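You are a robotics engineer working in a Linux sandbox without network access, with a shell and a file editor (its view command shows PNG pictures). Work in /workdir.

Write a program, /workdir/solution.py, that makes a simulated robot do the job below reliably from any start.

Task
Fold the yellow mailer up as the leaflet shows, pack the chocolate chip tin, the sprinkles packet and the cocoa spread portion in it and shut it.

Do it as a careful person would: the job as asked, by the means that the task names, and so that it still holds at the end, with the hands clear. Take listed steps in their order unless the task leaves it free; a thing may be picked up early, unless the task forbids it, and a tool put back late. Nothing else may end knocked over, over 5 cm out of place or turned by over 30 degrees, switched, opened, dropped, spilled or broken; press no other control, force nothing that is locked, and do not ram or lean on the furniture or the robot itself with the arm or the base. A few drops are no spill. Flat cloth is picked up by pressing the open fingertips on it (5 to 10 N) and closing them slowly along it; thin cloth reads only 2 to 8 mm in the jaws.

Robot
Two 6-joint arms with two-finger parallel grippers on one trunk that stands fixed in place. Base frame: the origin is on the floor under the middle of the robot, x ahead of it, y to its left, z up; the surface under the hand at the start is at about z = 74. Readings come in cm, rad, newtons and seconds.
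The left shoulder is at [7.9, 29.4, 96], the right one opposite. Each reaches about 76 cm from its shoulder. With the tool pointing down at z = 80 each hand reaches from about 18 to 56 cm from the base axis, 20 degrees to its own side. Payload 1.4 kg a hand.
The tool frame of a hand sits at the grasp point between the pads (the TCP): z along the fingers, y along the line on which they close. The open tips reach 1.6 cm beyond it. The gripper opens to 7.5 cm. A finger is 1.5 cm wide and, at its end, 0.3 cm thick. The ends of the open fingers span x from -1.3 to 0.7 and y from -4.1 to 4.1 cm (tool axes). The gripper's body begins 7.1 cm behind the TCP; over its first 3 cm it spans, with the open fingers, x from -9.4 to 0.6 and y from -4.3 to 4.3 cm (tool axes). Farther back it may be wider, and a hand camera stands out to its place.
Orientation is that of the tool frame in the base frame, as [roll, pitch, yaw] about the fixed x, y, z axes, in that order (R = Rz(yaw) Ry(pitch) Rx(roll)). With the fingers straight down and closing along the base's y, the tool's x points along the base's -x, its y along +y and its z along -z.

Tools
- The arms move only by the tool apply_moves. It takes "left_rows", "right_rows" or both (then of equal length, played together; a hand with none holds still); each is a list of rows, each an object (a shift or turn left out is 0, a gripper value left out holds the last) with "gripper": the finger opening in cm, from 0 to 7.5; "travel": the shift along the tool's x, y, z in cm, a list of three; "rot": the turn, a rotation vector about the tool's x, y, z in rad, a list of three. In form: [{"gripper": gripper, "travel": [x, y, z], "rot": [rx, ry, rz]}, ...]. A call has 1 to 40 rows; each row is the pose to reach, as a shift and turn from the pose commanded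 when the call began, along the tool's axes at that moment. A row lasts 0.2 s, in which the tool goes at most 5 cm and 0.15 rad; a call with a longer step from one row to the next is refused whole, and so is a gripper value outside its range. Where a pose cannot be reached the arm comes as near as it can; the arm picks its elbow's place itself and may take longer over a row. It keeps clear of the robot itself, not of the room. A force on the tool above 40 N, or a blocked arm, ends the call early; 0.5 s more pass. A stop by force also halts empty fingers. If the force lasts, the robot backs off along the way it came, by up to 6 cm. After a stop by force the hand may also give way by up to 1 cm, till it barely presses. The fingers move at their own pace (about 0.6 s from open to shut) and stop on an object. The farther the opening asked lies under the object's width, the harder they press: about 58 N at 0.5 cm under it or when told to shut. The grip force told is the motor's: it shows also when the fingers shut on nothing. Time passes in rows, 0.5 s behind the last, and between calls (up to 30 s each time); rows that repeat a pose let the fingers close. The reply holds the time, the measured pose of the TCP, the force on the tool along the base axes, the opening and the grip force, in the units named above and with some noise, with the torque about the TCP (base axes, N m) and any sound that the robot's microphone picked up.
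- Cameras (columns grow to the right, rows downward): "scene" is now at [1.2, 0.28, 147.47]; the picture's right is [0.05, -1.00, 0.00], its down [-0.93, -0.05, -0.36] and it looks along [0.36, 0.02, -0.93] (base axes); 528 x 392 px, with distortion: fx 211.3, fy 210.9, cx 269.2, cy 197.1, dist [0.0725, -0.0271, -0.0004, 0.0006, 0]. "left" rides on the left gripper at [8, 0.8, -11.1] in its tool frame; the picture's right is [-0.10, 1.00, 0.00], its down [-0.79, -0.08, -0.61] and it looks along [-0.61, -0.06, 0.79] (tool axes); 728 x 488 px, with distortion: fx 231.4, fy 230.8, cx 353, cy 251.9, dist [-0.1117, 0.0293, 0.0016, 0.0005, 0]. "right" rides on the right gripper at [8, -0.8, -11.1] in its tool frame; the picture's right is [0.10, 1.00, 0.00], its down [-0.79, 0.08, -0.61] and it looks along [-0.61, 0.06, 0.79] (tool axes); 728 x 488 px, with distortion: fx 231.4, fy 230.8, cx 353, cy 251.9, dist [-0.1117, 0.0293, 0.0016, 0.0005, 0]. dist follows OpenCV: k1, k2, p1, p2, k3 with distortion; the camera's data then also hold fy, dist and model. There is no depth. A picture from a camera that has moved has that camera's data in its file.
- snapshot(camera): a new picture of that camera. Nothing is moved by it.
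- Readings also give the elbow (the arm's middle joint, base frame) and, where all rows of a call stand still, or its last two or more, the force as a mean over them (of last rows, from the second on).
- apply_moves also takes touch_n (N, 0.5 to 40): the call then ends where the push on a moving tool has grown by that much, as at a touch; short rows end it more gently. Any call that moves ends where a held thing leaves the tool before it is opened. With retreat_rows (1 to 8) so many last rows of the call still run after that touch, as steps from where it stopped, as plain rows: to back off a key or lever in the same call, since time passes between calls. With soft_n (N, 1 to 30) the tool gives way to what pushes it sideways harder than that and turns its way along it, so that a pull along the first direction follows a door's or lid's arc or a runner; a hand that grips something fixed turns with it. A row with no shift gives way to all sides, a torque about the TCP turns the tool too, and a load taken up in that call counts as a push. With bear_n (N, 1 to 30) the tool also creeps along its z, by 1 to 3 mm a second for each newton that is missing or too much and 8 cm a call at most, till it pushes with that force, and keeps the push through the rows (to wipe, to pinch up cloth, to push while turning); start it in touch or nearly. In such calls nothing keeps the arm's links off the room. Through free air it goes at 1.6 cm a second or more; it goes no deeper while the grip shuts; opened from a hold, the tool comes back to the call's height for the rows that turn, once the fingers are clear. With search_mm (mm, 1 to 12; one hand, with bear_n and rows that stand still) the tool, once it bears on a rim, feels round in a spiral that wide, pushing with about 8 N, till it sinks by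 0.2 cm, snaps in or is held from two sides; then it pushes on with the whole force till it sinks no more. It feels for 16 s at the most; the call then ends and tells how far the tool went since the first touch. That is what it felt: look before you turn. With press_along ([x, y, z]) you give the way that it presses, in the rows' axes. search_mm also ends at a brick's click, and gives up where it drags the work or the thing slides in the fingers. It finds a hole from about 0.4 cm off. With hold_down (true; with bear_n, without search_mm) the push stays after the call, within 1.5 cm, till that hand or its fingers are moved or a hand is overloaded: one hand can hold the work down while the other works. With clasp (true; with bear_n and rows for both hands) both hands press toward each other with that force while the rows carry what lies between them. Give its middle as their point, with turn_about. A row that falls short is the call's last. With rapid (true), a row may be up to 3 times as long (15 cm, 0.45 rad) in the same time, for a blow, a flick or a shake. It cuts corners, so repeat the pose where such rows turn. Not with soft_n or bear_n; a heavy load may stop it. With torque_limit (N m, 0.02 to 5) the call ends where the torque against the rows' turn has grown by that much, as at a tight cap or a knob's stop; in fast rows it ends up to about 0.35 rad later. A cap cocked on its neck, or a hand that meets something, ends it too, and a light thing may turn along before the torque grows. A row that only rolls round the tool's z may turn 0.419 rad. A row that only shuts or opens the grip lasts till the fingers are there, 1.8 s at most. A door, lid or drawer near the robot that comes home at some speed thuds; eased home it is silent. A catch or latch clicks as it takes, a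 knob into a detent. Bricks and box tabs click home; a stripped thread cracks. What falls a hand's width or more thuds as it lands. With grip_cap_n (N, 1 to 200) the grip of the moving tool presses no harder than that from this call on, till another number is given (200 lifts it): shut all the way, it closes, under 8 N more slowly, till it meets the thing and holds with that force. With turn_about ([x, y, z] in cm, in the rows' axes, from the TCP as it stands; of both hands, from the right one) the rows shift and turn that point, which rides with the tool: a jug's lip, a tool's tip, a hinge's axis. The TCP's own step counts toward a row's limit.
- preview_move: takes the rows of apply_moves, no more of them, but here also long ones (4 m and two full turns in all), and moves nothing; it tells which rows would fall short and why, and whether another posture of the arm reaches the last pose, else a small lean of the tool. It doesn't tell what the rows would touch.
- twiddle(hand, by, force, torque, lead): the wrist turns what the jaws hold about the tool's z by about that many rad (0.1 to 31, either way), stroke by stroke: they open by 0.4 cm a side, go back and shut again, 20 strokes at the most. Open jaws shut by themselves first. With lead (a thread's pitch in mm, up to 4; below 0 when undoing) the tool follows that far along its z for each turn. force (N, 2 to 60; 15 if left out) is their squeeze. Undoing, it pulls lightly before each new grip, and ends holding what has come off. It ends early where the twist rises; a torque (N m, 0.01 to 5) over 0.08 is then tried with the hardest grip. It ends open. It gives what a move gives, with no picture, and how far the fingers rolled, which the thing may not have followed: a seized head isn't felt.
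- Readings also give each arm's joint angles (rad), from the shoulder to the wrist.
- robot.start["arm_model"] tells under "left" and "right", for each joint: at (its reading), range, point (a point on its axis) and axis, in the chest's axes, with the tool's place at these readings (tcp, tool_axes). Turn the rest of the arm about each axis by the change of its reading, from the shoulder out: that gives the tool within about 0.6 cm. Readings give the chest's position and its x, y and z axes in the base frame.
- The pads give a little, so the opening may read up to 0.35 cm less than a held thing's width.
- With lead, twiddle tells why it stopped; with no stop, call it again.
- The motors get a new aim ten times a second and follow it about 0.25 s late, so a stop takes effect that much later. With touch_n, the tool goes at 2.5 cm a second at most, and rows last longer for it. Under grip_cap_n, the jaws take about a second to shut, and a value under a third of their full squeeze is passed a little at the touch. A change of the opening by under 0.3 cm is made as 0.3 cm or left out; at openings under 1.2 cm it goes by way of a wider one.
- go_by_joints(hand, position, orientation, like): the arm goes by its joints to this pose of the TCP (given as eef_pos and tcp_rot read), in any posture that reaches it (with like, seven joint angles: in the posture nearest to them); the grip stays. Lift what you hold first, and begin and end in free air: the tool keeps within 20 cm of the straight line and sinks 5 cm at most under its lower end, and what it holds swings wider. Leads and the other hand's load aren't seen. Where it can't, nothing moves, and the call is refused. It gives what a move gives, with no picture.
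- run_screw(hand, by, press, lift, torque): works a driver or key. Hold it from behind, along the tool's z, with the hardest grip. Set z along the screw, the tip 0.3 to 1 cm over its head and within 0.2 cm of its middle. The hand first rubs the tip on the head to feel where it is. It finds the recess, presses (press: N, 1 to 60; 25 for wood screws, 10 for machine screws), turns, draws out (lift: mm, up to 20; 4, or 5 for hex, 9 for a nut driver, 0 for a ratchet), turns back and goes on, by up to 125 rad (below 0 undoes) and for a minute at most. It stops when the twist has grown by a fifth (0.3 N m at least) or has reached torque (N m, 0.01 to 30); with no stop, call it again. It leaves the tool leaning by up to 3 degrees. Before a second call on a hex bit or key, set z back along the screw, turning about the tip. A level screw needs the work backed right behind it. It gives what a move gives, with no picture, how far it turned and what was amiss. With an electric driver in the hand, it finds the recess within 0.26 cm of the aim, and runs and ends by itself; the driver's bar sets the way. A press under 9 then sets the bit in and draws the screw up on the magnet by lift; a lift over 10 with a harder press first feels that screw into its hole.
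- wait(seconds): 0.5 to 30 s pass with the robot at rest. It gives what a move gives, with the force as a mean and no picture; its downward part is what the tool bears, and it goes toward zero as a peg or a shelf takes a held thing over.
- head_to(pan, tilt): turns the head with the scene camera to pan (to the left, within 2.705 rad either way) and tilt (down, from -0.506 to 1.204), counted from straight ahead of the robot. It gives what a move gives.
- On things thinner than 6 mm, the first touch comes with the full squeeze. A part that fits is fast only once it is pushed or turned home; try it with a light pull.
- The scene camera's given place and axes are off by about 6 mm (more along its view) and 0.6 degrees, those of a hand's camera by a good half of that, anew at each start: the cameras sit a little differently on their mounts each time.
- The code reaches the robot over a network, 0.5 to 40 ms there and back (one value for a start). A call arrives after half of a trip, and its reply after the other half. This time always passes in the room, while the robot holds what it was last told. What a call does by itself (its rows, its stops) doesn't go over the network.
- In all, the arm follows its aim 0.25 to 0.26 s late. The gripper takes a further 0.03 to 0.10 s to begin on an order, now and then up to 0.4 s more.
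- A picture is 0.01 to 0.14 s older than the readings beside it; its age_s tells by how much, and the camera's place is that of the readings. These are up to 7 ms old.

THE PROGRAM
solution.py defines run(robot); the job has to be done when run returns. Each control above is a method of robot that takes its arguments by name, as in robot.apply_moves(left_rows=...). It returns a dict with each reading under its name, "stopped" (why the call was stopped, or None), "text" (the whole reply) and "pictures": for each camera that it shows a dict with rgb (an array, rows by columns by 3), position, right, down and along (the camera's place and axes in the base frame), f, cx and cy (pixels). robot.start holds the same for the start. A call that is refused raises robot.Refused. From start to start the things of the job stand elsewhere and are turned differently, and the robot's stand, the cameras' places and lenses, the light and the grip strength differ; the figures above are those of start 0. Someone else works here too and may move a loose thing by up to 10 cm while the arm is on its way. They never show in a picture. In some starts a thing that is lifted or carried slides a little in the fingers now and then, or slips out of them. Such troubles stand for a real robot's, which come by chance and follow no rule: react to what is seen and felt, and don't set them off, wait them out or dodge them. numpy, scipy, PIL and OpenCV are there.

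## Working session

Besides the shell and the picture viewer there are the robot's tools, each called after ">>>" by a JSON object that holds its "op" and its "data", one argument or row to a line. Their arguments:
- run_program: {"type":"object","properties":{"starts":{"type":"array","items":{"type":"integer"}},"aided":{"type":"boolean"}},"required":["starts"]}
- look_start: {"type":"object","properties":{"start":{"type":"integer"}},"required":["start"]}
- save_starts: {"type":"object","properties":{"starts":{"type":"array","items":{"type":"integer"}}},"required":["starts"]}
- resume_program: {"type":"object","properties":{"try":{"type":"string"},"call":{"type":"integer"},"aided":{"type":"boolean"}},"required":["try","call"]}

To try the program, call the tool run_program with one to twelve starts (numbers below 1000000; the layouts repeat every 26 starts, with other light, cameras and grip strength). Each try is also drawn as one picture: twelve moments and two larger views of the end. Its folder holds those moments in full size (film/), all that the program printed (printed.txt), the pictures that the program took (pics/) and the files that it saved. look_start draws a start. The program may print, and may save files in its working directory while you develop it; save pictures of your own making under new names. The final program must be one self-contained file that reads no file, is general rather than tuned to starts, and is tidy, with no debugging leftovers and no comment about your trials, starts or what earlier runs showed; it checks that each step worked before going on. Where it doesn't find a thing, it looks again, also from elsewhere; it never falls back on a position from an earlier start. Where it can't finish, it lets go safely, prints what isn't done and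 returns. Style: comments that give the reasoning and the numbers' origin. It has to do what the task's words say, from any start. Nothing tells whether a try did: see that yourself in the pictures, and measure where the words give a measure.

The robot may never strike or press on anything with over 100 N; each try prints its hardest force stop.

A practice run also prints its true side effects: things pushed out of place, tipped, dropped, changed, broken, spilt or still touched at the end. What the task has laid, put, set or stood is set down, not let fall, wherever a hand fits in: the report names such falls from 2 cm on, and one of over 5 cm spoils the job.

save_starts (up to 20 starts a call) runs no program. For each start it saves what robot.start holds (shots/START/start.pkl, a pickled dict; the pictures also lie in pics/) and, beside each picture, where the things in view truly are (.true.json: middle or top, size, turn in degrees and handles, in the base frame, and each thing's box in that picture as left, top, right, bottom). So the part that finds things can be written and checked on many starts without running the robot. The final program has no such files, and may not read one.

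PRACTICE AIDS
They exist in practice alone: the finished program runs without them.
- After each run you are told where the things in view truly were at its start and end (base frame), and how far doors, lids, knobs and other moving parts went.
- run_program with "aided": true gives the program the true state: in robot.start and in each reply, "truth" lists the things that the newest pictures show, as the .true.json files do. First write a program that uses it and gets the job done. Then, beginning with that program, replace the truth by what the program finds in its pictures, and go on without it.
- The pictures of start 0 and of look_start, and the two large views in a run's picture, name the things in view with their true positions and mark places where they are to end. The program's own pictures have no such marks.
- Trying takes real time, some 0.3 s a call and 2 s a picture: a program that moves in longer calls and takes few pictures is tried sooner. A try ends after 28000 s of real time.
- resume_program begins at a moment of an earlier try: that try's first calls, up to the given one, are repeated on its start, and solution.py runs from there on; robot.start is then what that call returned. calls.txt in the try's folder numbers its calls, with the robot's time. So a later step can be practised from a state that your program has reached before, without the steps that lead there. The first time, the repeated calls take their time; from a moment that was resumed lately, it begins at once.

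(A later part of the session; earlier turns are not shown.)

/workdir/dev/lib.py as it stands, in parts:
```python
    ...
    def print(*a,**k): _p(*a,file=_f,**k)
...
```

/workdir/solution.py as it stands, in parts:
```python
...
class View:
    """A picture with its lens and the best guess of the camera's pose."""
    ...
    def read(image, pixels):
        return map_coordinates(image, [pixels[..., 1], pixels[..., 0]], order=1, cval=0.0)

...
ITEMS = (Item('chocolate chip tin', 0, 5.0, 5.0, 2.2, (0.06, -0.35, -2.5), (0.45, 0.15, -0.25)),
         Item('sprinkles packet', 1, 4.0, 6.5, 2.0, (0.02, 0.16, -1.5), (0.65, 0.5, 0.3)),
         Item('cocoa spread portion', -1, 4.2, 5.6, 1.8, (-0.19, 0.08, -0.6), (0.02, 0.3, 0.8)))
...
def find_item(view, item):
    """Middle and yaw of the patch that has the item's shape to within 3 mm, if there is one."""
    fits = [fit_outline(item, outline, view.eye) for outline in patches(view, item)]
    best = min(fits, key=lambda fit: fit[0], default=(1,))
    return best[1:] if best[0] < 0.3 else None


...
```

```bash
cd /workdir; for s in $(seq 212 223); do echo "== $s: $(wc -c < runs/088_start$s/printed.txt) bytes: $(head -c 300 runs/088_start$s/printed.txt)"; done; python3 dev/endmont.py 088 $(seq 212 223); sed -n 150,330p src/e_job.py
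```

```text
== 212: 0 bytes: 
== 213: 0 bytes: 
== 214: 0 bytes: 
== 215: 0 bytes: 
== 216: 0 bytes: 
== 217: 0 bytes: 
== 218: 0 bytes: 
== 219: 0 bytes: 
== 220: 0 bytes: 
== 221: 0 bytes: 
== 222: 0 bytes: 
== 223: 0 bytes: 
        if not done():
            raise Failed(trouble)

    # ------------------------------------------------------------ handling the items
    def item_place(self, item):
        """Middle and yaw from the newest pictures. Where these do not show it, each hand in turn
        goes out over the table, which also uncovers what it hid."""
        def views():
            yield from self.views
            for hand, side in SIDE.items():
                self.arms.swing({hand: Aim(vec(48, 28 * side, 100), tool_axes(180, 15))})
                yield self.arms.view(hand)
                self.arms.swing({hand: Aim(vec(24, 22 * side, 100), tool_axes(180))})
                yield self.arms.view('scene')
                self.stand_by(hand)

        for view in views():
            found = find_item(view, item)
            if found and found[0][0] > self.edge - 2:
                return found
        raise Failed(f'the {item.name} is not in view')

    def ease(self, hand, aim):
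        """How much room the joints have for a grasp and over it; 0 if the hand would hit something."""
        def gaps(pose):
            return self.arms.gaps(hand, self.tracker.joints_for(hand, pose.p, pose.axes)[0], OPEN, self.mailer)

        room = self.arms.room(hand, [aim, aim.shifted(HOVER * EZ)])
        free = room > 0.06 and min(gaps(aim)['plate'], *gaps(aim.shifted(CARRY * EZ)).values()) > 1
        return min(room, 0.4) if free else 0

    def best_grasp(self, item, place, yaw, to_pack):
        """Hand, tilt, heading and width of the easiest grasp, or None. Only one kind of grasp
        fits into the box: across the item's width, leaning away from the lid."""
        ways = [(90, item.width), (270, item.width)]
        if item.round:
            ways = [(a, item.width) for a in range(0, 360, 20)]
        elif not to_pack:
            ways += [(0, item.length), (180, item.length)]
        hand, options = 'left' if place[1] > 0 else 'right', []
        for tilt in [SLOTS[item.slot][1]] if to_pack else [30, 15, 0, 45]:
            for way, width in ways:
                ease = self.ease(hand, grasp(place, tilt, yaw + way))
                if ease:
                    options.append((ease - 0.004 * abs(tilt - 30) - 0.15 * width
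                                    - 0.0003 * abs(wrap(yaw + way)), hand, tilt, yaw + way, width))
        return max(options)[1:] if options else None

    def pick_up(self, item, to_pack):
        """Hover until the hand's camera shows the item under the fingers, then take it gently."""
        place, yaw = self.item_place(item)
        for _ in range(4):
            choice = self.best_grasp(item, place, yaw, to_pack)
            if not choice:
                raise Failed(f'the {item.name} is out of reach')
            hand, tilt, toward, width = choice
            self.arms.swing({hand: grasp(place + HOVER * EZ, tilt, toward)}, grip={hand: OPEN})
            # Glare may blind the hand's camera; the grip's width below then has to tell.
            seen, seen_yaw = find_item(self.arms.view(hand), item) or (place, yaw)
            off, twist = np.linalg.norm(seen - place), wrap(2 * (seen_yaw - yaw)) / 2
            place, yaw, toward = seen, seen_yaw, toward + twist
            if off < 1.5 and abs(twist) < 12:
                break
        self.arms.move({hand: [grasp(place + z * EZ, tilt, toward) for z in (3, 0)]}, step=1)
        self.arms.settle(hand, 0.25)
        self.arms.set_grip(hand, SHUT, grip_cap_n=GENTLE)
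        self.arms.set_grip(hand, SHUT)
        if abs(self.arms.opening(hand) - width) > 0.6:
            raise Failed(f'the fingers missed the {item.name}')
        self.carrier = hand
        self.arms.move({hand: self.arms.aim[hand].shifted(CARRY * EZ)}, rest=0)
        return hand, tilt, yaw - toward

    def set_down(self, hand, aim, height):
        """Lower the held item until it bears, open the fingers by a little, and rise again."""
        self.arms.move({hand: aim.shifted(0.8 * EZ)}, step=1)
        self.arms.settle(hand, 0.2)
        self.arms.move({hand: aim.pushing(-1.5 * EZ)}, step=0.4)
        self.arms.set_grip(hand, min(OPEN, self.arms.opening(hand) + 0.9))
        self.carrier = None
        self.arms.move({hand: aim.shifted(height * EZ)}, rest=0, grip_cap_n=FIRM)

    def is_parked(self, item):
        """Out of the way of the swinging blank and the hands, and where it can be taken to pack."""
        place, yaw = self.item_place(item)
        return (abs(place[1]) > PARK - 2.5 and self.mailer.distance(place[None])[0] > 3.5
                and self.best_grasp(item, place, yaw, True))

    def free_spots(self, item):
        """Bare wood on the item's side of the table, the roomiest first."""
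        place, _ = self.item_place(item)
        xs, ys = np.arange(20, 70), np.sign(place[1]) * np.arange(25, 56)
        colour, _ = self.views[0].from_above(against_wood(self.views[0]), xs, ys)
        grid = np.stack(np.meshgrid(xs, ys, [TABLE], indexing='ij'), -1)[:, :, 0]
        bare = (abs(colour) < (0.08, 0.12, 0.6)).all(2) | (np.linalg.norm(grid - place, axis=2) < 5.5)
        room = cv2.distanceTransform(np.uint8(bare & (grid[..., 0] > self.edge)), cv2.DIST_L2, 5)
        score = np.minimum(room, 8) - 0.05 * abs(grid[..., 0] - 46) - 1.2 * abs(abs(grid[..., 1]) - PARK)
        score[(abs(grid[..., 0] - 47) > 13) | (abs(grid[..., 1]) < PARK - 1)] = -np.inf
        return grid.reshape(-1, 3)[np.argsort(-score.ravel())[:40]]

    def park(self, item):
        spots = self.free_spots(item)
        hand, tilt, yaw = self.pick_up(item, False)
        aims = (grasp(spot, tilt, toward) for spot in spots for toward in vec(15, 45, -15, 75) * SIDE[hand]
                if self.ease(hand, grasp(spot, tilt, toward)) and self.best_grasp(item, spot, yaw + toward, True))
        aim = next(aims, self.arms.aim[hand].shifted(-CARRY * EZ))
        self.arms.swing({hand: aim.shifted(CARRY * EZ)})
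        self.set_down(hand, aim, HOVER)

    def is_packed(self, item):
        """Seen on the box's floor, clear of where the wings come down."""
        mailer = self.mailer
        return any((abs((outline - mailer.centre) @ mailer.axes)[:, :2] < (8.8, 6.5)).all()
                   for outline in patches(self.views[0], item))

    def pack(self, item):
        """At the row's ends the fingers point a little outward, so that their thick upper part clears
        the side wall. These items come down well beside the middle one and are then moved up to it,
        because the wings will need the last centimetre and a half along the sides."""
        if not self.best_grasp(item, *self.item_place(item), True):
            self.park(item)
            self.take_stock()
        hand, tilt, _ = self.pick_up(item, True)

        def slot(u, up=0.0):
            ahead = self.mailer.yaw + 90
            return Aim(self.mailer.at(u * item.slot, SLOTS[item.slot][0], GRASP_HEIGHT + 0.2 * abs(item.slot) + up),
                       turn(heading(ahead), -8 * item.slot) @ tool_axes(ahead + 180, tilt, ahead), GRASP)

        beside = grasp(self.mailer.at(-19 * SIDE[hand], -2), tilt, self.mailer.yaw + 90)
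        self.arms.swing({hand: beside.shifted(CARRY * EZ)})
        self.look(hand, 'scene')
        self.arms.move({hand: [beside.shifted(7.5 * EZ), slot(5.3, 7.5)]}, step=2)
        self.arms.move({hand: slot(5.3, 1.2)}, step=1, rest=0)
        self.set_down(hand, slot(4.6), 8)

    # ------------------------------------------------------------ sliding the blank
    def plan_slide(self, mailer, centre, yaw):
        """Two fingertip tracks that slide the blank as far toward a pose as the arms allow."""
        spots = np.array([(u, v, 0) for u in range(-20, 21, 2) for v in range(-10, 27, 2)], float)
        spots = spots[np.any([(spots @ panel.normals.T <= panel.offsets - 1.2).all(1)
                              for panel in PANELS.values()], 0)] + SURFACE * EZ
        swing, begin = wrap(yaw - mailer.yaw), mailer.at(*BALANCE)
        shift = mailer.moved(centre, yaw).at(*BALANCE) - begin
        axes = {hand: tool_axes(180, 35, -45 * SIDE[hand]) for hand in HANDS}
        for share in (1, 0.7, 0.5, 0.35, 0.25, 0.15):
            if abs(swing) * share > 70:
                continue
            tracks = np.stack([begin + t * shift + (spots - BALANCE) @ turn(EZ, mailer.yaw + t * swing).T
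                               for t in np.linspace(0, share, 9)], 1)
            # The leaning hand's camera stands 14 cm nearer the robot's plate than its fingertips.
            on_table = tracks[..., 0].min(1) > max(self.edge + 2.5, 36)
            usable = {hand: np.array([ok and self.arms.room(hand, [Aim(p, axes[hand]) for p in track[::4]]) > 0.15
                                      for ok, track in zip(on_table, tracks)]) for hand in HANDS}
            # A wide pair has the leverage to turn the card against the table's friction.
            apart = tracks[:, None] - tracks[None]
            lever = np.minimum(np.linalg.norm(apart[:, :, 0], axis=-1), 26)
            room = np.minimum(apart[..., 1].min(2), 22)
            off = np.linalg.norm((spots[:, None] + spots[None]) / 2 - BALANCE, axis=-1)
            score = np.where(np.outer(usable['left'], usable['right']) & (lever > 18) & (room > 14),
                             lever + room - 0.2 * off, 0)
            if score.any():
                pair = np.unravel_index(score.argmax(), score.shape)
                return {hand: (tracks[i], axes[hand]) for hand, i in zip(HANDS, pair)}
        raise Failed('the blank is out of reach')

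    def slide(self, centre, yaw):
        """Press two shut fingertips on the card and move them with it: they grip it better than
        the table does. Each leads by half its push, to overcome the table's friction."""
        plan, press = self.plan_slide(self.mailer, centre, yaw), 6.0
        self.arms.swing({hand: Aim(track[0] + 4 * EZ, axes) for hand, (track, axes) in plan.items()},
                        grip=dict.fromkeys(HANDS, SHUT))
        paths = {}
        for hand, (track, axes) in plan.items():
            way = unit(np.gradient(track, axis=0))
            lead, track = 0.5 * way, np.r_[track[:1], track[1:] + 0.5 * way[1:]]
            paths[hand] = ([Aim(track[0] + 0.5 * EZ, axes), Aim(track[0], axes, force=-press * EZ)]
                           + [Aim(p, axes, force=press * (d - EZ)) for p, d in zip(track[1:], lead[1:])]
                           + [Aim(track[-1], axes, force=-press * EZ), Aim(track[-1], axes),
                              Aim(track[-1] + 3 * EZ, axes)])
        self.arms.move(paths, rest=0)
```

View /workdir/v/a.png

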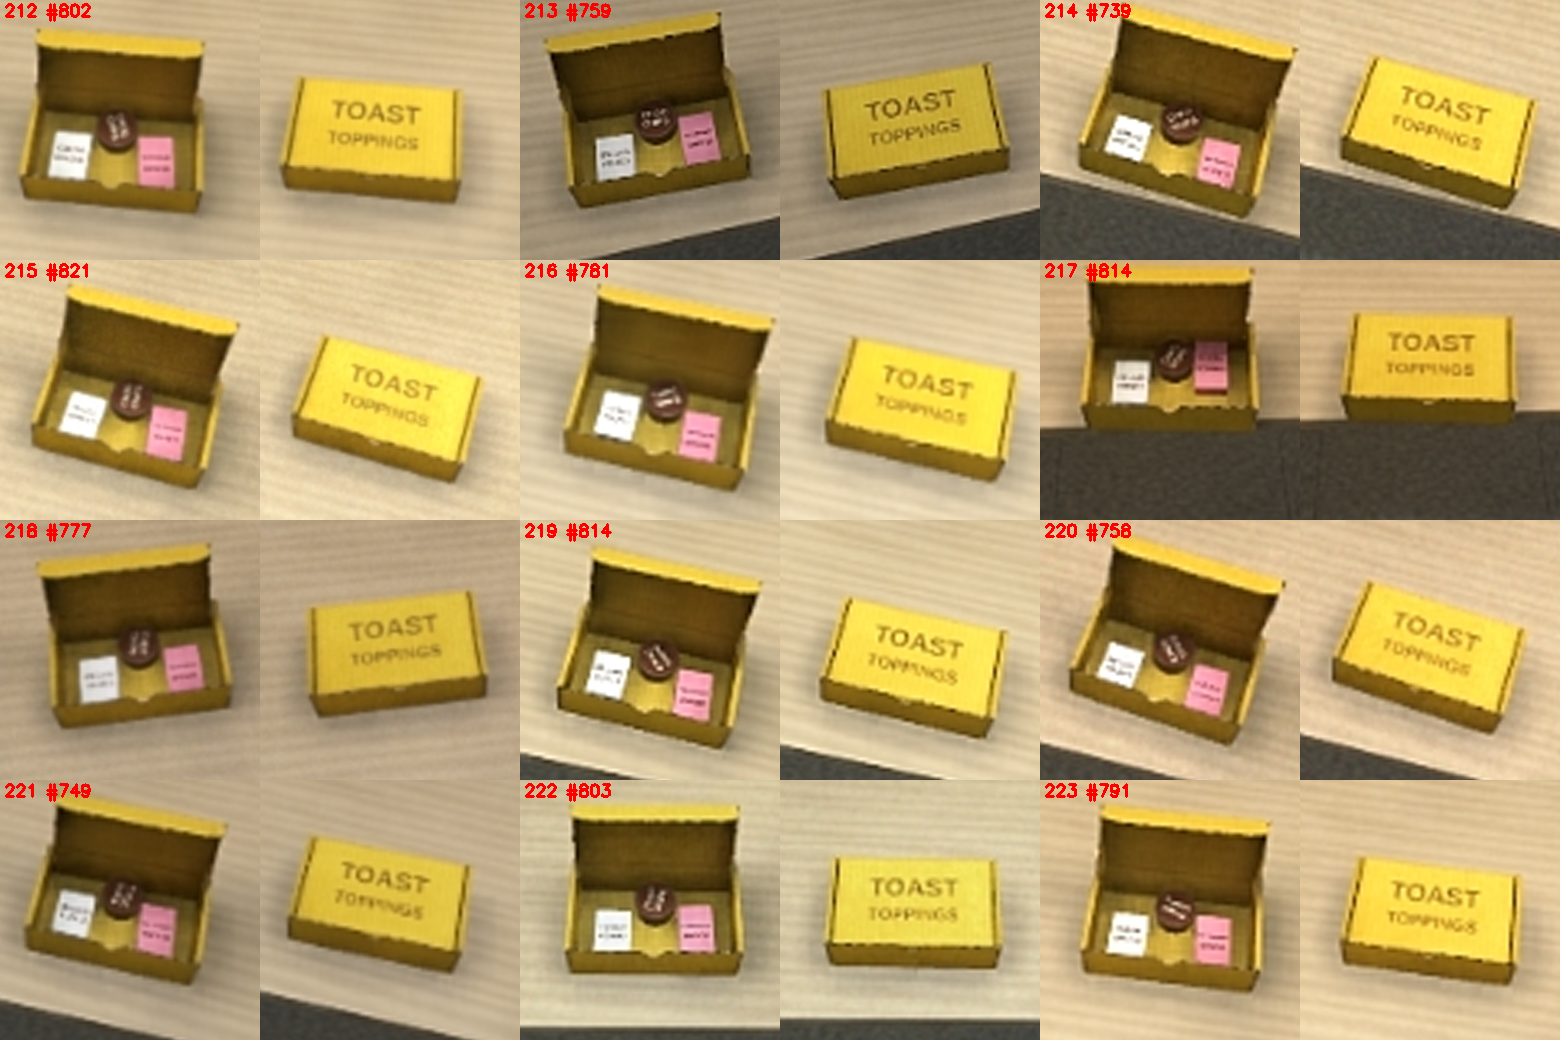

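```bash
cd /workdir; cat dev/items.py; cat dev/offrun.py; cat src/b_vision_items.py; sed -n 790,855p src/e_job.py; sed -n 125,152p src/e_job.py
```

```text
# item places in the box frame at the ends of stages 11..16
import pickle,glob,re,sys,numpy as np
for run in sum((sorted(glob.glob(f'runs/{p}*')) for p in sys.argv[1:]),[]):
    txt=open(run+'/out.txt').read(); out=[]
    for stage,names in ((11,'t'),(12,'ts'),(13,'tsc'),(16,'tsc')):
        m=re.search(rf'^{stage} #(\d+)',txt,re.M); f=m and glob.glob(f'{run}/state_{m[1]}.pkl')
        if not f: continue
        _,pose,items=pickle.load(open(f[0],'rb'))['spy']; a=np.radians(pose[1]); R=np.array([[np.cos(a),-np.sin(a)],[np.sin(a),np.cos(a)]])
        for k in names:
            t=items[{'t':'chocolate chip tin','s':'sprinkles packet','c':'cocoa spread portion'}[k]]; l=(np.array(t['centre'])-pose[0])[:2]@R
            out.append(f"{l[0]:4.1f},{l[1]:4.1f}"+('' if k=='t' else f"/{(t['yaw']-pose[1]+90)%180-90:2.0f}"))
        out.append('|')
    print(run[5:8],run[14:],*out)
# offline: run a job method from a saved state, log each commanded aim. usage: job,rows=prepare(run,n)
exec(open('dev/offjob.py').read())
import sys
def prepare(run,n):
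    job=offjob(run,n); A=job.arms; rows=[]
    class R:
        class Refused(Exception): pass
        def apply_moves(s,**k):
            for h in HANDS:
                if h+'_rows' in k:
                    q=np.zeros(7); q[Kinematics.JOINTS]=A.goal[h]; A.reply[h+'_joint angles']=q
                    A.reply[h+'_width']=k[h+'_rows'][-1].get('gripper',A.reply[h+'_width'])
            return A.reply
        def preview_move(s,**k): return {'text':''}
        def wait(s,**k): return A.reply
    A.reply=dict(text='',stopped=None)
    for h in HANDS:
        q=np.zeros(7); q[Kinematics.JOINTS]=A.goal[h]; A.reply[h+'_joint angles']=q; A.reply[h+'_width']=7.5
    job.robot=A.robot=R(); job.look=job.glance=lambda *a:None; A.view=lambda c:None; job.tracker.survey=job.tracker.choose=lambda *a:None
    cf=A.command_for
    def command_for(h,aim):
        f=sys._getframe(1); names=[]
        while f and len(names)<8: names.append(f.f_code.co_name); f=f.f_back
        rows.append((h,aim,A.opening(h),job.mailer,[x for x in names if x not in('<listcomp>','move','<module>')][:3])); return cf(h,aim)
    A.command_for=command_for
    return job,rows


# ---------------------------------------------------------------- the things to pack
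class Item:
    """Its place in the box's row, its size, and the bounds of its colour (see against_wood)."""

    def __init__(self, name, slot, width, length, height, low, high):
        self.name, self.slot, self.width, self.length, self.height = name, slot, width, length, height
        self.low, self.high, self.round = low, high, width == length
        self.radius = width / 2 if self.round else 0.9      # corners look this round in a picture
        self.core = np.array([(a * (width / 2 - self.radius), b * (length / 2 - self.radius), 0)
                              for a in (-1, 1) for b in (-1, 1)])


ITEMS = (Item('chocolate chip tin', 0, 5.0, 5.0, 2.2, (0.06, -0.35, -2.5), (0.45, 0.15, -0.25)),
         Item('sprinkles packet', 1, 4.0, 6.5, 2.0, (0.02, 0.16, -1.5), (0.65, 0.5, 0.3)),
         Item('cocoa spread portion', -1, 4.2, 5.6, 1.8, (-0.19, 0.08, -0.6), (0.02, 0.3, 0.8)))


def against_wood(view):
    """Each pixel's redness, blueness and brightness (logarithms of red / green, blue / green and
    green), less those of the wooden top. That takes out the light and the camera's colour cast."""
    red, green, blue = np.log(view.smooth + 8).transpose(2, 0, 1)
    colour = np.dstack([red - green, blue - green, green])
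    wooden = (view.yellow > 0.07) & (view.yellow < 0.42) & (view.light > DARK)
    top, seen = view.from_above(np.dstack([colour, wooden]), np.arange(40, 70), np.arange(-48, 45))
    wood = top[seen & (top[..., 3] > 0.9), :3]
    if not len(wood):
        raise Failed('the table is not in view')
    return colour - np.median(wood, 0)


def fit_outline(item, points, eye):
    """Misfit, middle and yaw of the item whose top and foot, seen from the eye, fill this outline."""
    ways = np.array([heading(a) for a in range(0, 360, 10)])
    extent = (points @ ways.T).max(0) - item.radius + 0.1
    # The third unknown lets a blurred outline lie a little outside or inside all round.
    design, middle, fits = ways + EZ, points.mean(0), []
    shrink = item.height / (eye[2] - TABLE)
    for yaw in range(0, 1 if item.round else 180):
        top = middle + item.core @ turn(EZ, yaw).T
        error = extent - (np.r_[top, top + shrink * (eye - top)] @ ways.T).max(0)
        step = np.linalg.lstsq(design, error, rcond=None)[0]
        fits.append((np.hypot((error - design @ step).std(), 0.5 * step[2]), vec(*(middle + step)[:2], TABLE), yaw))
    return min(fits, key=lambda fit: fit[0])


def patches(view, item):
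    """Outlines, at the height of its top, of the item's colour where it lies on wood or card."""
    cell, top = 0.15, TABLE + item.height
    xs, ys = np.arange(22, 82, cell), np.arange(-65, 65, cell)
    colour, seen = view.from_above(against_wood(view), xs, ys, top)
    ground = (abs(colour[..., 0]) < 0.25) & (colour[..., 1] < 0.07) & (colour[..., 2] > -1.6)
    mask = (seen & ((colour > item.low) & (colour < item.high)).all(2)).astype(np.uint8)
    # Closing fills the print on the item; opening removes the coloured fringes of other things.
    for operation, size in ((cv2.MORPH_CLOSE, 9), (cv2.MORPH_OPEN, 7)):
        mask = cv2.morphologyEx(mask, operation, cv2.getStructuringElement(cv2.MORPH_ELLIPSE, (size, size)))
    for contour in cv2.findContours(mask, cv2.RETR_EXTERNAL, cv2.CHAIN_APPROX_NONE)[0]:
        hull = cv2.convexHull(contour)[:, 0]
        around = contour[:, 0] + 1.2 / cell * unit(contour[:, 0] - hull.mean(0))
        if 8 < cv2.contourArea(hull) * cell ** 2 < 60 and view.read(1.0 * ground, around).mean() > 0.45:
            yield np.c_[xs[hull[:, 1]], ys[hull[:, 0]], [top] * len(hull)]


def find_item(view, item):
    """Middle and yaw of the patch that has the item's shape to within 3 mm, if there is one."""
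    fits = [fit_outline(item, outline, view.eye) for outline in patches(view, item)]
    best = min(fits, key=lambda fit: fit[0], default=(1,))
    return best[1:] if best[0] < 0.3 else None
        squeeze = [straddle(lid + give, *rest) for give, *rest in (
            (0, now, 4.3, 10, 1.5, 0), (2, 65, 4.3, 5, 1.5, 0.8), (4, 75, 4.3, 0, 1.5, 1.2, 8),
            (5, 85, 4.3, -5, 1.3, 1.5, 12), (6, 95, 4, -10, 1.2, 1.8, 15), (8, 103, 3.7, -15, 1, 2.2, 15),
            (11, flap - 3, 3.5, -18, 0.8, 2.4, 12))]
        above, opening = straddle(lid, now - 12, 4.3, 10, 1.5, 0)
        self.arms.swing({'right': above.shifted(2 * EZ)}, grip={'right': opening})
        self.arms.follow('right', *zip(
            (above, opening), *squeeze,
            *(straddle(a, flap, 3.5, a - 32, 0.3, np.interp(a, [25, 50], [2.6, 1.6]))
              for a in np.linspace(lid + 14, 70, 15)),
            self.on_lid(72, 30, 4.7), self.on_lid(75, 22), self.on_lid(80)))

    def shut_lid(self):
        """A lid that stays beyond 66 degrees has its flap tucked in already. It is held down for a
        while, so that its crease takes a set."""
        self.look_from_beside()
        if self.angle('lid') < 66:
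            self.tuck_flap()
        else:
            above, opening = self.on_lid(45, push=0)
            self.arms.swing({'right': above}, grip={'right': opening})
        self.arms.follow('right', *zip(self.on_lid(85), self.on_lid(90)))
        self.arms.move({'right': self.on_lid(90, push=8)[0]})
        self.robot.wait(seconds=12)
        self.let_go('right', 12)
        self.tracker.expect_angle('lid', 88, 3)
        self.tracker.expect_angle('flap', 90, 3)
        self.look_from_beside()

    def plan(self):
        """The leaflet's steps in order, as (words, action, check)."""
        def both(words, act, done, *args):
            return words, partial(act, *args), partial(done, *args)

        def beyond(name, angle):
            return lambda: self.angle(name) > angle

        # A wing under 83 degrees lands on the side wall, so the wings are checked again at the last.
        wings = [(f'fold the {hand} wing in', partial(self.fold_wing, hand), beyond(('wing', -SIDE[hand]), 88))
                 for hand in HANDS]
        return [
            ('find the blank and the table', self.calibrate, lambda: self.edge),
            *(both(f'put the {item.name} aside', self.park, self.is_parked, item) for item in ITEMS),
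            ('fold the front wall up', self.fold_front, beyond('front', 74)),
            ('fold the back wall up', self.fold_back, beyond('back', 70)),
            ('turn the front to the robot', self.face_front, self.faces_front),
            *(both(f'fold the {hand} ears in', self.fold_ears, lambda hand: not self.loose_ears(hand), hand)
              for hand in HANDS[::-1]),
            *(both(f'roll and lock the {hand} side', self.lock_side, self.is_locked, hand) for hand in HANDS),
            *(both(f'pack the {item.name}', self.pack, self.is_packed, item) for item in ITEMS),
            *wings,
            ('crease the flap', self.crease_flap, beyond('flap', 42)),
            *wings,
            ('shut the lid', self.shut_lid, beyond('lid', 84))]


def run(robot):
    job = Job(robot)
    steps = job.plan()
    for index, (_, act, done) in enumerate(steps):
        try:
            job.achieve(act, done)
        except (Failed, robot.Refused) as trouble:
            job.back_off()
            print(f'Stopped: {trouble}. Not done:', '; '.join(dict.fromkeys(step[0] for step in steps[index:])))
            return
        with any_trouble:
            arms.move(here)
        for hand in HANDS:
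            with any_trouble:
                arms.set_grip(hand, min(OPEN, arms.opening(hand) + 3), grip_cap_n=FIRM)
        with any_trouble:
            arms.move({hand: aim.shifted(np.clip(TABLE + 8 - aim.tip[2], 3, 7) * EZ - 2 * aim.axes[:, 2])
                       for hand, aim in here.items()})
        for hand in HANDS:
            with any_trouble:
                self.stand_by(hand)
                arms.resync(hand)

    def achieve(self, act, done, tries=4):
        """Act and look, until it is seen to be done."""
        trouble = 'it did not work'
        for _ in range(tries):
            if done():
                return
            try:
                act()
            except (Failed, self.robot.Refused) as error:
                trouble = error
                self.back_off()
            self.take_stock()
        if not done():
            raise Failed(trouble)
```

>>> {"op": "run_program", "data": {
  "starts": [224,225]
}}

```text
start 224: the program ran to its end; ended at 967 s after 840 calls; force stops 0; side effects: none; picture: runs/089_start224/film.png
truly, at the start (base frame, cm): yellow mailer middle [42.5, 21.2, 74.1], turned 95.0 degrees; chocolate chip tin middle [42.7, -26.1, 75.1], turned -81.0 degrees; yellow mailer inside top [42.1, 21.2, 74.2], turned 95.0 degrees; sprinkles packet middle [32.5, -20.3, 75.0], turned -64.0 degrees; cocoa spread portion middle [37.0, 50.2, 74.9], turned 142.0 degrees; yellow mailer right lid wing middle [24.4, 30.7, 74.1], turned to 0.0 degrees (shut 90.0, open 0.0); yellow mailer back wall middle [34.0, 20.5, 74.1], turned to -0.0 degrees (shut 90.0, open 0.0); yellow mailer right back ear middle [33.1, 32.3, 74.1], turned to 0.0 degrees (shut 90.0, open 0.0); yellow mailer lid middle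 [25.5, 19.8, 74.1], turned to -0.0 degrees (shut 90.0, open 0.0); yellow mailer left inner wall middle [44.2, 2.3, 74.1], turned to 0.0 degrees (shut 90.0, open 0.0); yellow mailer left back ear middle [35.2, 8.7, 74.1], turned to 0.0 degrees (shut 90.0, open 0.0); yellow mailer left lid wing middle [26.3, 8.8, 74.1], turned to 0.0 degrees (shut 90.0, open 0.0); yellow mailer left wall top middle [43.9, 5.5, 74.1], turned to -0.0 degrees (shut 90.0, open 0.0); yellow mailer right outer wall middle [41.4, 33.8, 74.1], turned to -0.0 degrees (shut 90.0, open 0.0); yellow mailer tuck flap middle [17.4, 19.0, 74.1], turned to -0.0 degrees (shut 90.0, open 0.0); yellow mailer right wall top middle [41.2, 37.0, 74.1], turned to 0.0 degrees (shut 90.0, open 0.0)
truly, at the end (base frame, cm): hand tracker middle [60.8, -55.5, 80.2], turned -90.0 degrees; yellow mailer left wall top middle [41.3, 10.8, 80.1], turned to 86.7 degrees (shut 90.0, open 0.0); red tracker dock middle [60.8, -55.5, 76.9], turned -90.0 degrees; yellow mailer left outer wall middle [41.3, 11.0, 77.1], turned to 89.6 degrees (shut 90.0, open 0.0); yellow mailer left inner wall middle [41.3, 10.5, 77.2], turned to 93.0 degrees (shut 90.0, open 0.0); yellow mailer right wall top middle [40.5, -7.9, 80.1], turned to 92.2 degrees (shut 90.0, open 0.0); spacer ring middle [33.8, 76.0, 75.1], turned -90.0 degrees; yellow mailer right outer wall middle [40.5, -8.1, 77.1], turned to 89.6 degrees (shut 90.0, open 0.0); yellow mailer right inner wall middle [40.5, -7.7, 77.1], turned to 87.7 degrees (shut 90.0, open 0.0); yellow mailer right lid wing middle [40.5, -7.1, 77.6], turned to 93.7 degrees (shut 90.0, open 0.0); hand tracker middle [60.8, -67.5, 80.2], turned -90.0 degrees; yellow tracker dock middle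 [60.8, -67.5, 76.9], turned -90.0 degrees
truly, parts that move: yellow mailer right lid wing turns from 90 (shut) to 0 (open) degrees: 0 at the start, 0 to 167.7 on the way, 93.7 at the end; yellow mailer back wall turns from 90 (shut) to 0 (open) degrees: -0 at the start, -0.1 to 161 on the way, 91.2 at the end; yellow mailer right back ear turns from 90 (shut) to 0 (open) degrees: 0 at the start, -60 to 170.8 on the way, 89.5 at the end; yellow mailer lid turns from 90 (shut) to 0 (open) degrees: -0 at the start, -5.4 to 90.9 on the way, 90.9 at the end; yellow mailer left inner wall turns from 90 (shut) to 0 (open) degrees: 0 at the start, -0.1 to 104.1 on the way, 93 at the end; yellow mailer left back ear turns from 90 (shut) to 0 (open) degrees: 0 at the start, -27.9 to 155.1 on the way, 89.5 at the end; yellow mailer left lid wing turns from 90 (shut) to 0 (open) degrees: 0 at the start, 0 to 169.4 on the way, 97.2 at the end; yellow mailer left wall top turns from 90 (shut) to 0 (open) degrees: -0 at the start, -0.2 to 99 on the way, 86.7 at the end

start 225: the program ran to its end; ended at 954 s after 837 calls; force stops 0; side effects: none; picture: runs/089_start225/film.png
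truly, at the start (base frame, cm): yellow mailer middle [43.0, -14.4, 74.1], turned -95.0 degrees; chocolate chip tin middle [68.0, -25.6, 75.3], turned 170.0 degrees; yellow mailer inside top [43.4, -14.5, 74.2], turned -95.0 degrees; sprinkles packet middle [57.2, -27.6, 75.2], turned 41.0 degrees; cocoa spread portion middle [46.2, 23.2, 74.9], turned 175.0 degrees; yellow mailer left front ear middle [35.6, -2.0, 74.1], turned to -0.0 degrees (shut 90.0, open 0.0); yellow mailer left wall top middle [44.3, 1.3, 74.1], turned to -0.0 degrees (shut 90.0, open 0.0); yellow mailer left inner wall middle [44.6, 4.5, 74.1], turned to -0.0 degrees (shut 90.0, open 0.0); yellow mailer left outer wall middle [44.1, -1.9, 74.1], turned to -0.0 degrees (shut 90.0, open 0.0); yellow mailer right front ear middle [33.6, -25.5, 74.1], turned to 0.0 degrees (shut 90.0, open 0.0); yellow mailer front wall middle [34.5, -13.7, 74.1], turned to -0.0 degrees (shut 90.0, open 0.0); yellow mailer right wall top middle [41.7, -30.2, 74.1], turned to -0.0 degrees (shut 90.0, open 0.0); yellow mailer right outer wall middle [42.0, -27.0, 74.1], turned to 0.0 degrees (shut 90.0, open 0.0); yellow mailer right inner wall middle [41.4, -33.4, 74.1], turned to -0.0 degrees (shut 90.0, open 0.0); yellow mailer right back ear middle [50.4, -26.9, 74.1], turned to 0.0 degrees (shut 90.0, open 0.0); yellow mailer left back ear middle [52.4, -3.4, 74.1], turned to -0.0 degrees (shut 90.0, open 0.0)
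truly, at the end (base frame, cm): spacer ring middle [38.8, 66.0, 75.1], turned -90.0 degrees; yellow mailer left wall top middle [41.6, 10.0, 80.1], turned to 88.0 degrees (shut 90.0, open 0.0); yellow mailer left outer wall middle [41.6, 10.2, 77.1], turned to 89.6 degrees (shut 90.0, open 0.0); yellow mailer right wall top middle [41.5, -8.7, 80.1], turned to 89.7 degrees (shut 90.0, open 0.0); spacer ring middle [38.8, 73.5, 75.1], turned -90.0 degrees; yellow mailer left inner wall middle [41.6, 9.7, 77.2], turned to 91.3 degrees (shut 90.0, open 0.0); yellow mailer right outer wall middle [41.5, -9.0, 77.1], turned to 89.6 degrees (shut 90.0, open 0.0); yellow mailer right inner wall middle [41.5, -8.5, 77.2], turned to 90.2 degrees (shut 90.0, open 0.0); yellow mailer right lid wing middle [41.4, -8.0, 77.6], turned to 92.3 degrees (shut 90.0, open 0.0); medium tier middle [51.3, 72.0, 75.5], turned -90.0 degrees; hand tracker middle [65.8, -65.5, 80.2], turned -90.0 degrees
truly, parts that move: yellow mailer left front ear turns from 90 (shut) to 0 (open) degrees: -0 at the start, -10.8 to 153.1 on the way, 89.5 at the end; yellow mailer left wall top turns from 90 (shut) to 0 (open) degrees: -0 at the start, -0.1 to 93.3 on the way, 88 at the end; yellow mailer left inner wall turns from 90 (shut) to 0 (open) degrees: -0 at the start, -0 to 108.2 on the way, 91.3 at the end; yellow mailer left outer wall turns from 90 (shut) to 0 (open) degrees: -0 at the start, -0 to 90.5 on the way, 89.6 at the end; yellow mailer right front ear turns from 90 (shut) to 0 (open) degrees: 0 at the start, -10.8 to 158 on the way, 89.5 at the end; yellow mailer front wall turns from 90 (shut) to 0 (open) degrees: -0 at the start, -0 to 143.1 on the way, 89.2 at the end; yellow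 mailer right wall top turns from 90 (shut) to 0 (open) degrees: -0 at the start, -0.2 to 102.2 on the way, 89.7 at the end; yellow mailer right outer wall turns from 90 (shut) to 0 (open) degrees: 0 at the start, 0 to 90.4 on the way, 89.6 at the end
```

```bash
cd /workdir; for s in 224 225; do echo "== $s: $(wc -c < runs/089_start$s/printed.txt) bytes"; done; python3 dev/endmont.py 089 224 225; grep -n "class View" -A28 src/*.py | cut -d- -f3- | head -45; nproc
```

```text
== 224: 0 bytes
== 225: 0 bytes
src/b_vision.py:7:class View:
    """A picture with its lens and the best guess of the camera's pose."""

    def __init__(self, camera, picture, joints=None):
        self.camera, self.joints, self.rgb = camera, joints, picture['rgb']
        self.told = (np.array(picture['position'], float),
                     np.array([picture['right'], picture['down'], picture['along']]).T)
        self.eye, self.axes = self.told
        self.focal = vec(picture['f'], picture.get('fy', picture['f']))
        self.middle = vec(picture['cx'], picture['cy'])
        self.dist = np.array(picture.get('dist', [0] * 5), float)
        self.size = self.rgb.shape[1::-1]
        self.smooth = cv2.GaussianBlur(self.rgb.astype(np.float32), (0, 0), 0.7)
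        red, green, blue = self.smooth.transpose(2, 0, 1)
        self.light = self.smooth.max(2)
        # The card reads 0.6 to 0.9 in any light, the wooden top 0.15 to 0.35, grey things 0.
        self.yellow = (np.minimum(red, 1.15 * green) - blue) / (red + 10)
        # In glare that clips red and green, the card fades to 0.36 and the wood stays under 0.24.
        self.yellow += np.clip((green - 235) / 12, 0, 1) * np.interp(self.yellow, [0.24, 0.36, 0.62], [0, 0.26, 0])
        # +1 for card, -1 for anything else, 0 where a gripper may hide it.
        self.card = np.clip((self.yellow - 0.45) * 10, -np.float32(self.light > DARK), 1)

    def project(self, points):
        local = (np.asarray(points, float) - self.eye) @ self.axes
        xy = local[..., :2] / np.maximum(local[..., 2:], 0.05)
        x, y = xy[..., 0], xy[..., 1]
        k1, k2, p1, p2, k3 = self.dist
        r = np.minimum(x * x + y * y, 4.5)      # the lens model holds only inside the picture
        radial = 1 + k1 * r + k2 * r * r + k3 * r ** 3
2
```

View /workdir/v/a.png

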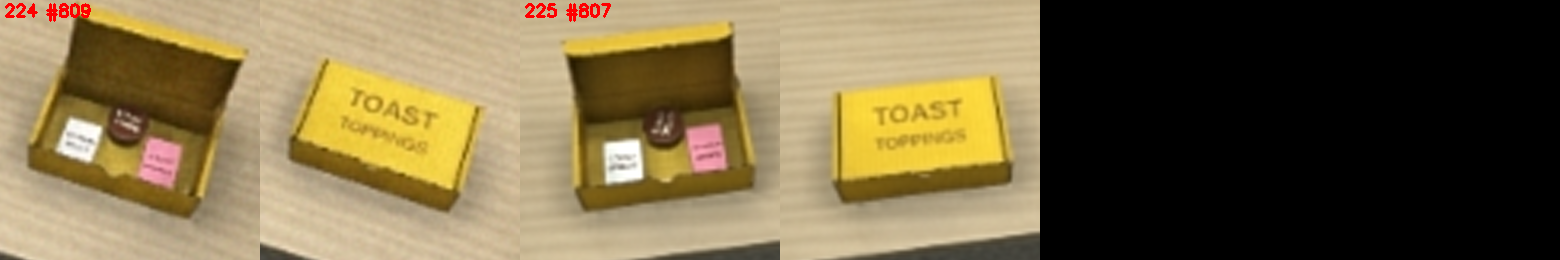

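```bash
cd /workdir && cat > dev/trace_items.py <<'EOF'
# distinct resting places of each item, from the stock-taking scene pictures of a try
import sys, glob, json, os
exec(open('solution.py').read())
from PIL import Image
num = lambda p: int(os.path.basename(p).split('_')[0])
for run in sum((sorted(glob.glob(f'runs/{p}*')) for p in sys.argv[1:]), []):
    have = {os.path.basename(p)[:-4].lstrip('0') for p in glob.glob(run + '/pics/*.png')}
    tracks = {i.name: [] for i in ITEMS}
    for p in sorted(glob.glob(run + '/pics/*_scene.png'), key=num):
        n = num(p)
        if not (f'{n+1}_left' in have and f'{n+2}_right' in have): continue
        d = json.load(open(p[:-4] + '.json')); d['rgb'] = np.array(Image.open(p).convert('RGB')); v = View('scene', d)
        for i in ITEMS:
            t = tracks[i.name]
            if t and abs(t[-1][1][1]) < 9 and n > 450: continue
            f = find_item(v, i)
            if f and (not t or np.linalg.norm(f[0] - t[-1][1]) > 1.2): t.append((n, f[0]))
    print(run[14:], ' | '.join(k[:3] + ' ' + ' '.join(f'#{n}:{p[0]:.0f},{p[1]:.0f}' for n, p in t) for k, t in tracks.items()), flush=True)
EOF
(python3 dev/trace_items.py 087 089 > /tmp/t1.txt &  python3 dev/trace_items.py 088 > /tmp/t2.txt; wait); sort /tmp/t1.txt /tmp/t2.txt
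```

```text
200 cho #3:40,-12 #67:47,-41 #533:45,0 | spr #3:49,-12 #99:38,-41 | coc #3:40,41 #620:41,20
201 cho #3:48,-49 #504:44,1 | spr #3:44,-27 #65:41,-41 | coc #3:45,43
202 cho #4:46,-38 #70:62,-42 | spr #4:42,-48 | coc #4:39,11 #104:46,41
203 cho #3:52,-32 #69:47,-42 | spr #3:66,-21 #104:59,-43 | coc #3:51,45 #606:50,39
204 cho #3:42,-35 #69:44,-41 #552:45,0 | spr #3:53,-33 #107:55,-41 | coc #3:56,24 #143:46,42 #778:41,5
205 cho #3:47,-37 #67:46,-41 | spr #3:57,-26 #99:64,-26 #130:37,-42 | coc #3:49,41 #618:41,6
206 cho #3:45,-29 #71:47,-43 | spr #3:57,-5 #110:36,-43 | coc #3:42,38 #143:44,40 #824:41,5
207 cho #3:47,-47 #540:43,0 | spr #3:46,-35 #72:38,-42 | coc #3:49,24 #113:47,41 #679:40,5
208 cho #3:40,-18 #67:47,-41 | spr #3:65,-23 #107:57,-41 | coc #3:54,42 #744:43,5
209 cho #3:42,-25 #71:47,-42 #589:45,-0 | spr #3:60,-30 #110:36,-42 | coc #3:34,37 #148:47,42 #811:42,5
210 cho #3:38,-35 #67:46,-42 #606:46,1 | spr #3:57,-27 #99:36,-42 | coc #3:39,36 #135:47,43
211 cho #3:41,-23 #66:47,-41 #541:46,0 | spr #3:70,-22 #109:58,-41 | coc #3:45,29 #143:49,42 #611:43,6
212 cho #3:49,-19 #69:49,-40 #568:44,3 | spr #3:42,-29 #110:40,-40 | coc #3:41,37 #151:46,44 #705:42,8
213 cho #3:41,-38 #67:38,-42 #531:45,0 | spr #3:48,-48 #753:42,-4 | coc #3:59,28 #103:48,42 #753:42,6
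214 cho #4:42,-18 #68:48,-42 #513:45,-0 | spr #4:55,-9 #102:59,-42 | coc #4:56,51
215 cho #3:35,-18 #71:46,-41 #591:43,0 | spr #3:32,-10 #105:36,-41 #815:40,-4 | coc #3:43,37 #141:44,41 #781:41,6
216 cho #3:44,-19 #70:46,-42 #625:43,-1 | spr #3:63,-26 #109:36,-43 | coc #3:42,42 #625:41,4
217 cho #3:67,-12 #78:49,-41 | spr #3:50,-22 #114:61,-42 | coc #3:63,31 #160:48,42 #660:46,6
218 cho #3:64,-35 #76:39,-42 #541:45,0 | spr #3:51,-41 | coc #3:44,20 #112:48,42 #680:42,5
219 cho #3:44,-16 #28:35,-14 #74:45,-41 | spr #3:35,-6 #110:56,-41 | coc #3:44,42 #616:45,41 #774:41,5
220 cho #3:36,-16 #67:46,-41 | spr #3:47,-22 #110:57,-41 | coc #3:44,46
221 cho #3:40,-33 #67:47,-40 #555:46,2 | spr #3:62,-25 #100:37,-40 | coc #3:38,44 #743:43,7
222 cho #3:47,-20 #90:48,-40 | spr #3:64,-26 #155:40,-41 | coc #3:67,35 #192:47,42
223 cho #3:47,-27 #73:47,-41 | spr #3:58,-20 #110:37,-41 | coc #3:57,28 #145:47,42
224 cho #3:44,-26 #78:48,-41 | spr #3:34,-20 #117:38,-41 | coc #3:38,51
225 cho #33:69,-27 #99:54,-43 #613:44,-1 | spr #3:58,-29 #137:47,-43 | coc #3:46,22 #175:45,40 #801:41,5
```

```bash
cd /workdir && grep -n "^HOVER\|^CARRY\|HOVER, \|CARRY =" src/*.py | head -4; cat > dev/count_picks.py <<'EOF'
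# hover pictures (one per grasp attempt, more when re-aimed) grouped between stock-takings
import sys, glob, json, os
exec(open('solution.py').read())
from PIL import Image
num = lambda p: int(os.path.basename(p).split('_')[0])
for run in sum((sorted(glob.glob(f'runs/{p}*')) for p in sys.argv[1:]), []):
    pics = sorted(glob.glob(run + '/pics/*.png'), key=num); ns = {num(p) for p in pics}
    out, last = [], None
    for p in pics:
        n = num(p)
        if 'scene' in p: last = None; continue
        if n - 1 in ns or n + 1 in ns: continue
        d = json.load(open(p[:-4] + '.json')); cam = p.split('_')[-1][:-4]
        tcp = np.array(d['position']) + 13.7 * np.array(d['along'])
        if not 78 < tcp[2] < 90 or (abs(tcp[1]) < 16 and n > 200): continue
        d['rgb'] = np.array(Image.open(p).convert('RGB')); v = View(cam, d)
        for i in ITEMS:
            try: f = find_item(v, i)
            except Failed: f = None
            if f and np.linalg.norm((f[0] - tcp)[:2]) < 4 and last != i.name:
                out.append(f'{i.name[:3]}#{n}'); last = i.name
    print(run[14:], *out, flush=True)
EOF
(python3 dev/count_picks.py 087 089 > /tmp/t1.txt &  python3 dev/count_picks.py 088 > /tmp/t2.txt; wait); sort /tmp/t1.txt /tmp/t2.txt
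```

```text
src/e_job.py:23:HOVER, CARRY = 5.0, 3.5     # heights for a last look at an item, and for carrying it over the others
200 cho#18 cho#38 spr#73 cho#502 spr#538 coc#574 coc#625
201 spr#38 cho#465 spr#509 coc#545
202 coc#9 cho#39 coc#76 spr#533 coc#569
203 cho#38 coc#579 coc#611
204 cho#38 spr#74 coc#112 cho#517 spr#557 coc#595
205 cho#38 spr#73 spr#104 cho#515 spr#553 coc#589
206 cho#38 spr#77 coc#115 cho#555 spr#599 coc#639
207 spr#39 coc#78 spr#545 coc#585
208 cho#38 spr#72 cho#493 spr#531 coc#565
209 cho#38 spr#76 coc#115 spr#594 coc#632
210 cho#38 spr#72 coc#104 cho#495 spr#533
211 cho#37 spr#71 cho#508 spr#546
212 cho#38 spr#75 coc#115 cho#529 spr#573 coc#611
213 cho#38 coc#72 cho#494 spr#536 coc#570
214 cho#39 spr#73 cho#480 spr#518 coc#554
215 cho#38 spr#77 coc#111 cho#558 spr#596 coc#634
216 cho#37 coc#594
217 cho#38 spr#84 spr#591 coc#629
218 cho#38 coc#82 cho#506 spr#546 coc#589
219 cho#39 coc#572 coc#621
220 cho#38 spr#73 cho#491 spr#531 coc#571
221 cho#38 spr#72 cho#482 spr#522 coc#560
222 cho#38 coc#160 spr#582 coc#616
223 cho#38 spr#79 coc#119 cho#518 spr#560 coc#602
224 cho#38 spr#83 cho#538 spr#582 coc#620
225 spr#104 coc#143 coc#618
```

```bash
cd /workdir && show(){ echo "== $1: $(ls runs/$1/pics/*.png | xargs -n1 basename | awk -F_ -v a=$2 -v b=$3 '$1+0>=a && $1+0<=b {printf "%s ", substr($0,1,length($1)+2)}')"; }; show 087_start200 570 670; show 087_start203 572 650; show 087_start205 66 135; show 088_start219 565 660; show 088_start222 30 195; show 087_start204 590 640; python3 - <<'EOF'
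import glob,os
num=lambda p:int(os.path.basename(p).split('_')[0])
# number of pictures by kind between the lock and the wings, and before the first slide
for run in sorted(glob.glob('runs/08[789]*')):
    pics=sorted(glob.glob(run+'/pics/*.png'),key=num); s=''; prev=None
    for p in pics:
        n=num(p); k=p.split('_')[-1][0]
        s+=('' if prev==n-1 else ' ')+k; prev=n
        if n>215: break
    print(run[14:],s[20:].replace('slr','T')[:110])
EOF
```

```text
== 087_start200: 570_l 571_r 574_l 620_s 621_l 622_r 625_l 640_l 641_s 660_s 661_l 662_r 665_r 
== 087_start203: 574_s 575_l 576_r 579_l 606_s 607_l 608_r 611_l 622_l 623_s 646_s 647_l 648_r 
== 087_start205: 067_s 068_l 069_r 073_r 099_s 100_l 101_r 104_r 130_s 131_l 132_r 
== 088_start219: 567_s 568_l 569_r 572_l 616_s 617_l 618_r 621_l 636_l 637_s 660_s 
== 088_start222: 030_r 033_s 034_l 035_r 038_r 090_s 091_l 092_r 095_r 155_s 156_l 157_r 160_l 192_s 193_l 194_r 
== 087_start204: 590_s 591_l 592_r 595_l 608_l 609_s 628_s 629_l 630_r 633_r 
200 lr T r T r T T T T T T r r T l ls l l
201 lr T r T T T T T T r r T l ls l ls r r s
202 lr T r T l T T T T T r r T l ls l l
203 lr T r T r T T T T T T r r T l ls l l
204 lr T r T r T l T T T r r T l l
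205 lr T r T r T r T T T T T r r T l l
206 lr T r T r T l T T T T T T T r r
207 lr T r T l T T T T r r T l ls l l
208 lr T r T r T T T T T r r T l ls l l
209 lr T r T r T l T T T T T T r r
210 lr T r T r T l T T T r r T l ls l l
211 lr T r T r T l T T T r r T l l
212 lr T r T r T l T T T r r T l l
213 lr T r T l T T T T r r T l ls l ls
214 lr T r T r T T T r r T l ls l ls r r
215 lr T r T r T l T T T T T r r T l l
216 lr T r T r T T T r r T l ls l ls l l
217 lr T r T r T l l l T T T T T T r
218 lr T r T l T T T T T r r T l ls l l
219 lr T r T r T T T T r r T l ls l l
220 lr T r T r T T T r r T l ls l ls r
221 lr T r T r T T T T r r T l ls l ls r
222 lr T r T r T l T T r r
223 lr T r T r T l l T T r r T l ls l
224 lr T r T r T T T T T T T r r T l
225 lr T l s l s l s r r T r T l T T T r r s
```

```bash
cd /workdir && python3 - <<'EOF'
import cv2,numpy as np
rows=[]
for run,names in (('087_start200',['569_scene','574_left','620_scene']),('087_start203',['574_scene','579_left','606_scene']),('087_start205',['067_scene','073_right','099_scene']),('088_start219',['567_scene','572_left','616_scene'])):
    r=[]
    for n in names:
        im=cv2.imread(f'runs/{run}/pics/{n}.png')
        im=im[90:290,30:500] if 'scene' in n else cv2.resize(im[60:360,150:560],(273,200))
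        im=cv2.resize(im,None,fx=1.15,fy=1.15); cv2.putText(im,run[-3:]+' '+n,(4,16),0,.55,(0,0,255),2); r.append(im)
    rows.append(np.hstack(r))
cv2.imwrite('v/a.png',np.vstack(rows))
EOF
for x in "087_start200 574 620" "087_start203 579 606" "087_start205 73 99" "088_start219 572 616"; do set -- $x; echo "== $1"; awk -v a=$2 -v b=$3 '$1>=a && $1<=b {printf "%s%.1f ", substr($4,1,1), $2-t} {t=$2}' runs/$1/calls.txt; echo; done; sed -n 95,125p src/e_job.py
```

```text
== 087_start200
p0.0 a1.8 p0.0 a3.3 g0.7 p0.1 a1.7 g0.7 p0.0 a1.3 s0.0 s0.1 s0.0 p0.6 a3.3 s0.0 p0.1 a2.1 p0.0 a1.0 p0.0 a0.9 p0.0 a3.7 p0.0 a1.3 p0.0 a1.1 p0.1 a1.3 s0.0 s0.0 p0.2 a2.7 p0.0 a1.9 p0.0 a1.1 p0.0 a0.9 p0.0 a1.0 p0.0 a1.3 p0.0 a1.3 p0.0 
== 087_start203
a3.8 p0.0 a1.3 p0.1 a1.1 p0.1 a5.3 s0.1 s0.0 p0.2 a2.8 p0.0 a2.0 p0.0 a1.1 p0.1 a0.9 p0.0 a1.0 p0.0 a1.0 p0.0 a1.0 p0.0 a1.3 p0.1 a1.5 p0.1 
== 087_start205
p0.0 a1.3 p0.0 a2.0 p0.0 a2.1 p0.1 a1.7 g0.7 p0.0 a6.6 g0.7 p0.0 a1.3 s0.1 s0.0 s0.0 p0.6 a3.1 s0.0 p0.1 a2.2 p0.0 a1.9 p0.0 a1.3 p0.1 
== 088_start219
p0.1 a3.5 g0.8 p0.0 a1.7 g0.8 p0.0 a1.3 s0.1 s0.0 s0.0 p0.7 a3.7 s0.0 p0.2 a2.1 p0.0 a0.9 p0.0 a1.0 p0.0 a3.5 p0.0 a1.4 p0.0 a1.1 p0.1 a4.5 s0.0 s0.1 p0.1 a2.7 p0.1 a1.9 p0.0 a1.1 p0.1 a0.9 p0.0 a0.9 p0.1 a0.9 p0.0 a1.0 p0.0 

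    def take_stock(self):
        self.tracker.survey(self.locate(), self.free)

    def calibrate(self):
        """Pictures of the flat blank from two postures of each hand tell the arms' errors."""
        self.tracker.expect_pose(Tracker.MIDDLE, 0, 1.5, 3)
        self.tracker.fit(self.locate()[:1])
        for hand, side in SIDE.items():
            views = [view for view in self.views if view.camera == hand]
            for aim in (Aim(vec(40, 12 * side, 88), tool_axes(180)),
                        Aim(vec(44, 8 * side, 81), tool_axes(90 * side, 35, -45 * side))):
                self.arms.swing({hand: aim})
                views.append(self.arms.view(hand))
                self.tracker.fit(views[-1:])
            self.tracker.find_fingertips(views, self.arms.opening(hand))
            self.stand_by(hand)
        self.tracker.fit(self.locate())
        self.edge = find_table_edge(self.views[0])

    def back_off(self):
        """Set down what is carried and let go. The hands rise together, so that neither is in the
        other's way, and higher than the walls, so that they do not drag the box along."""
        arms, any_trouble = self.arms, suppress(Failed, self.robot.Refused)
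        with any_trouble:
            if self.carrier and arms.opening(self.carrier) > 3:
                here = arms.actual(self.carrier)
                self.set_down(self.carrier, here.shifted((TABLE + 0.8 - here.tip[2]) * EZ), CARRY)
        self.carrier = None
        here = {hand: arms.actual(hand) for hand in HANDS}
        with any_trouble:
```

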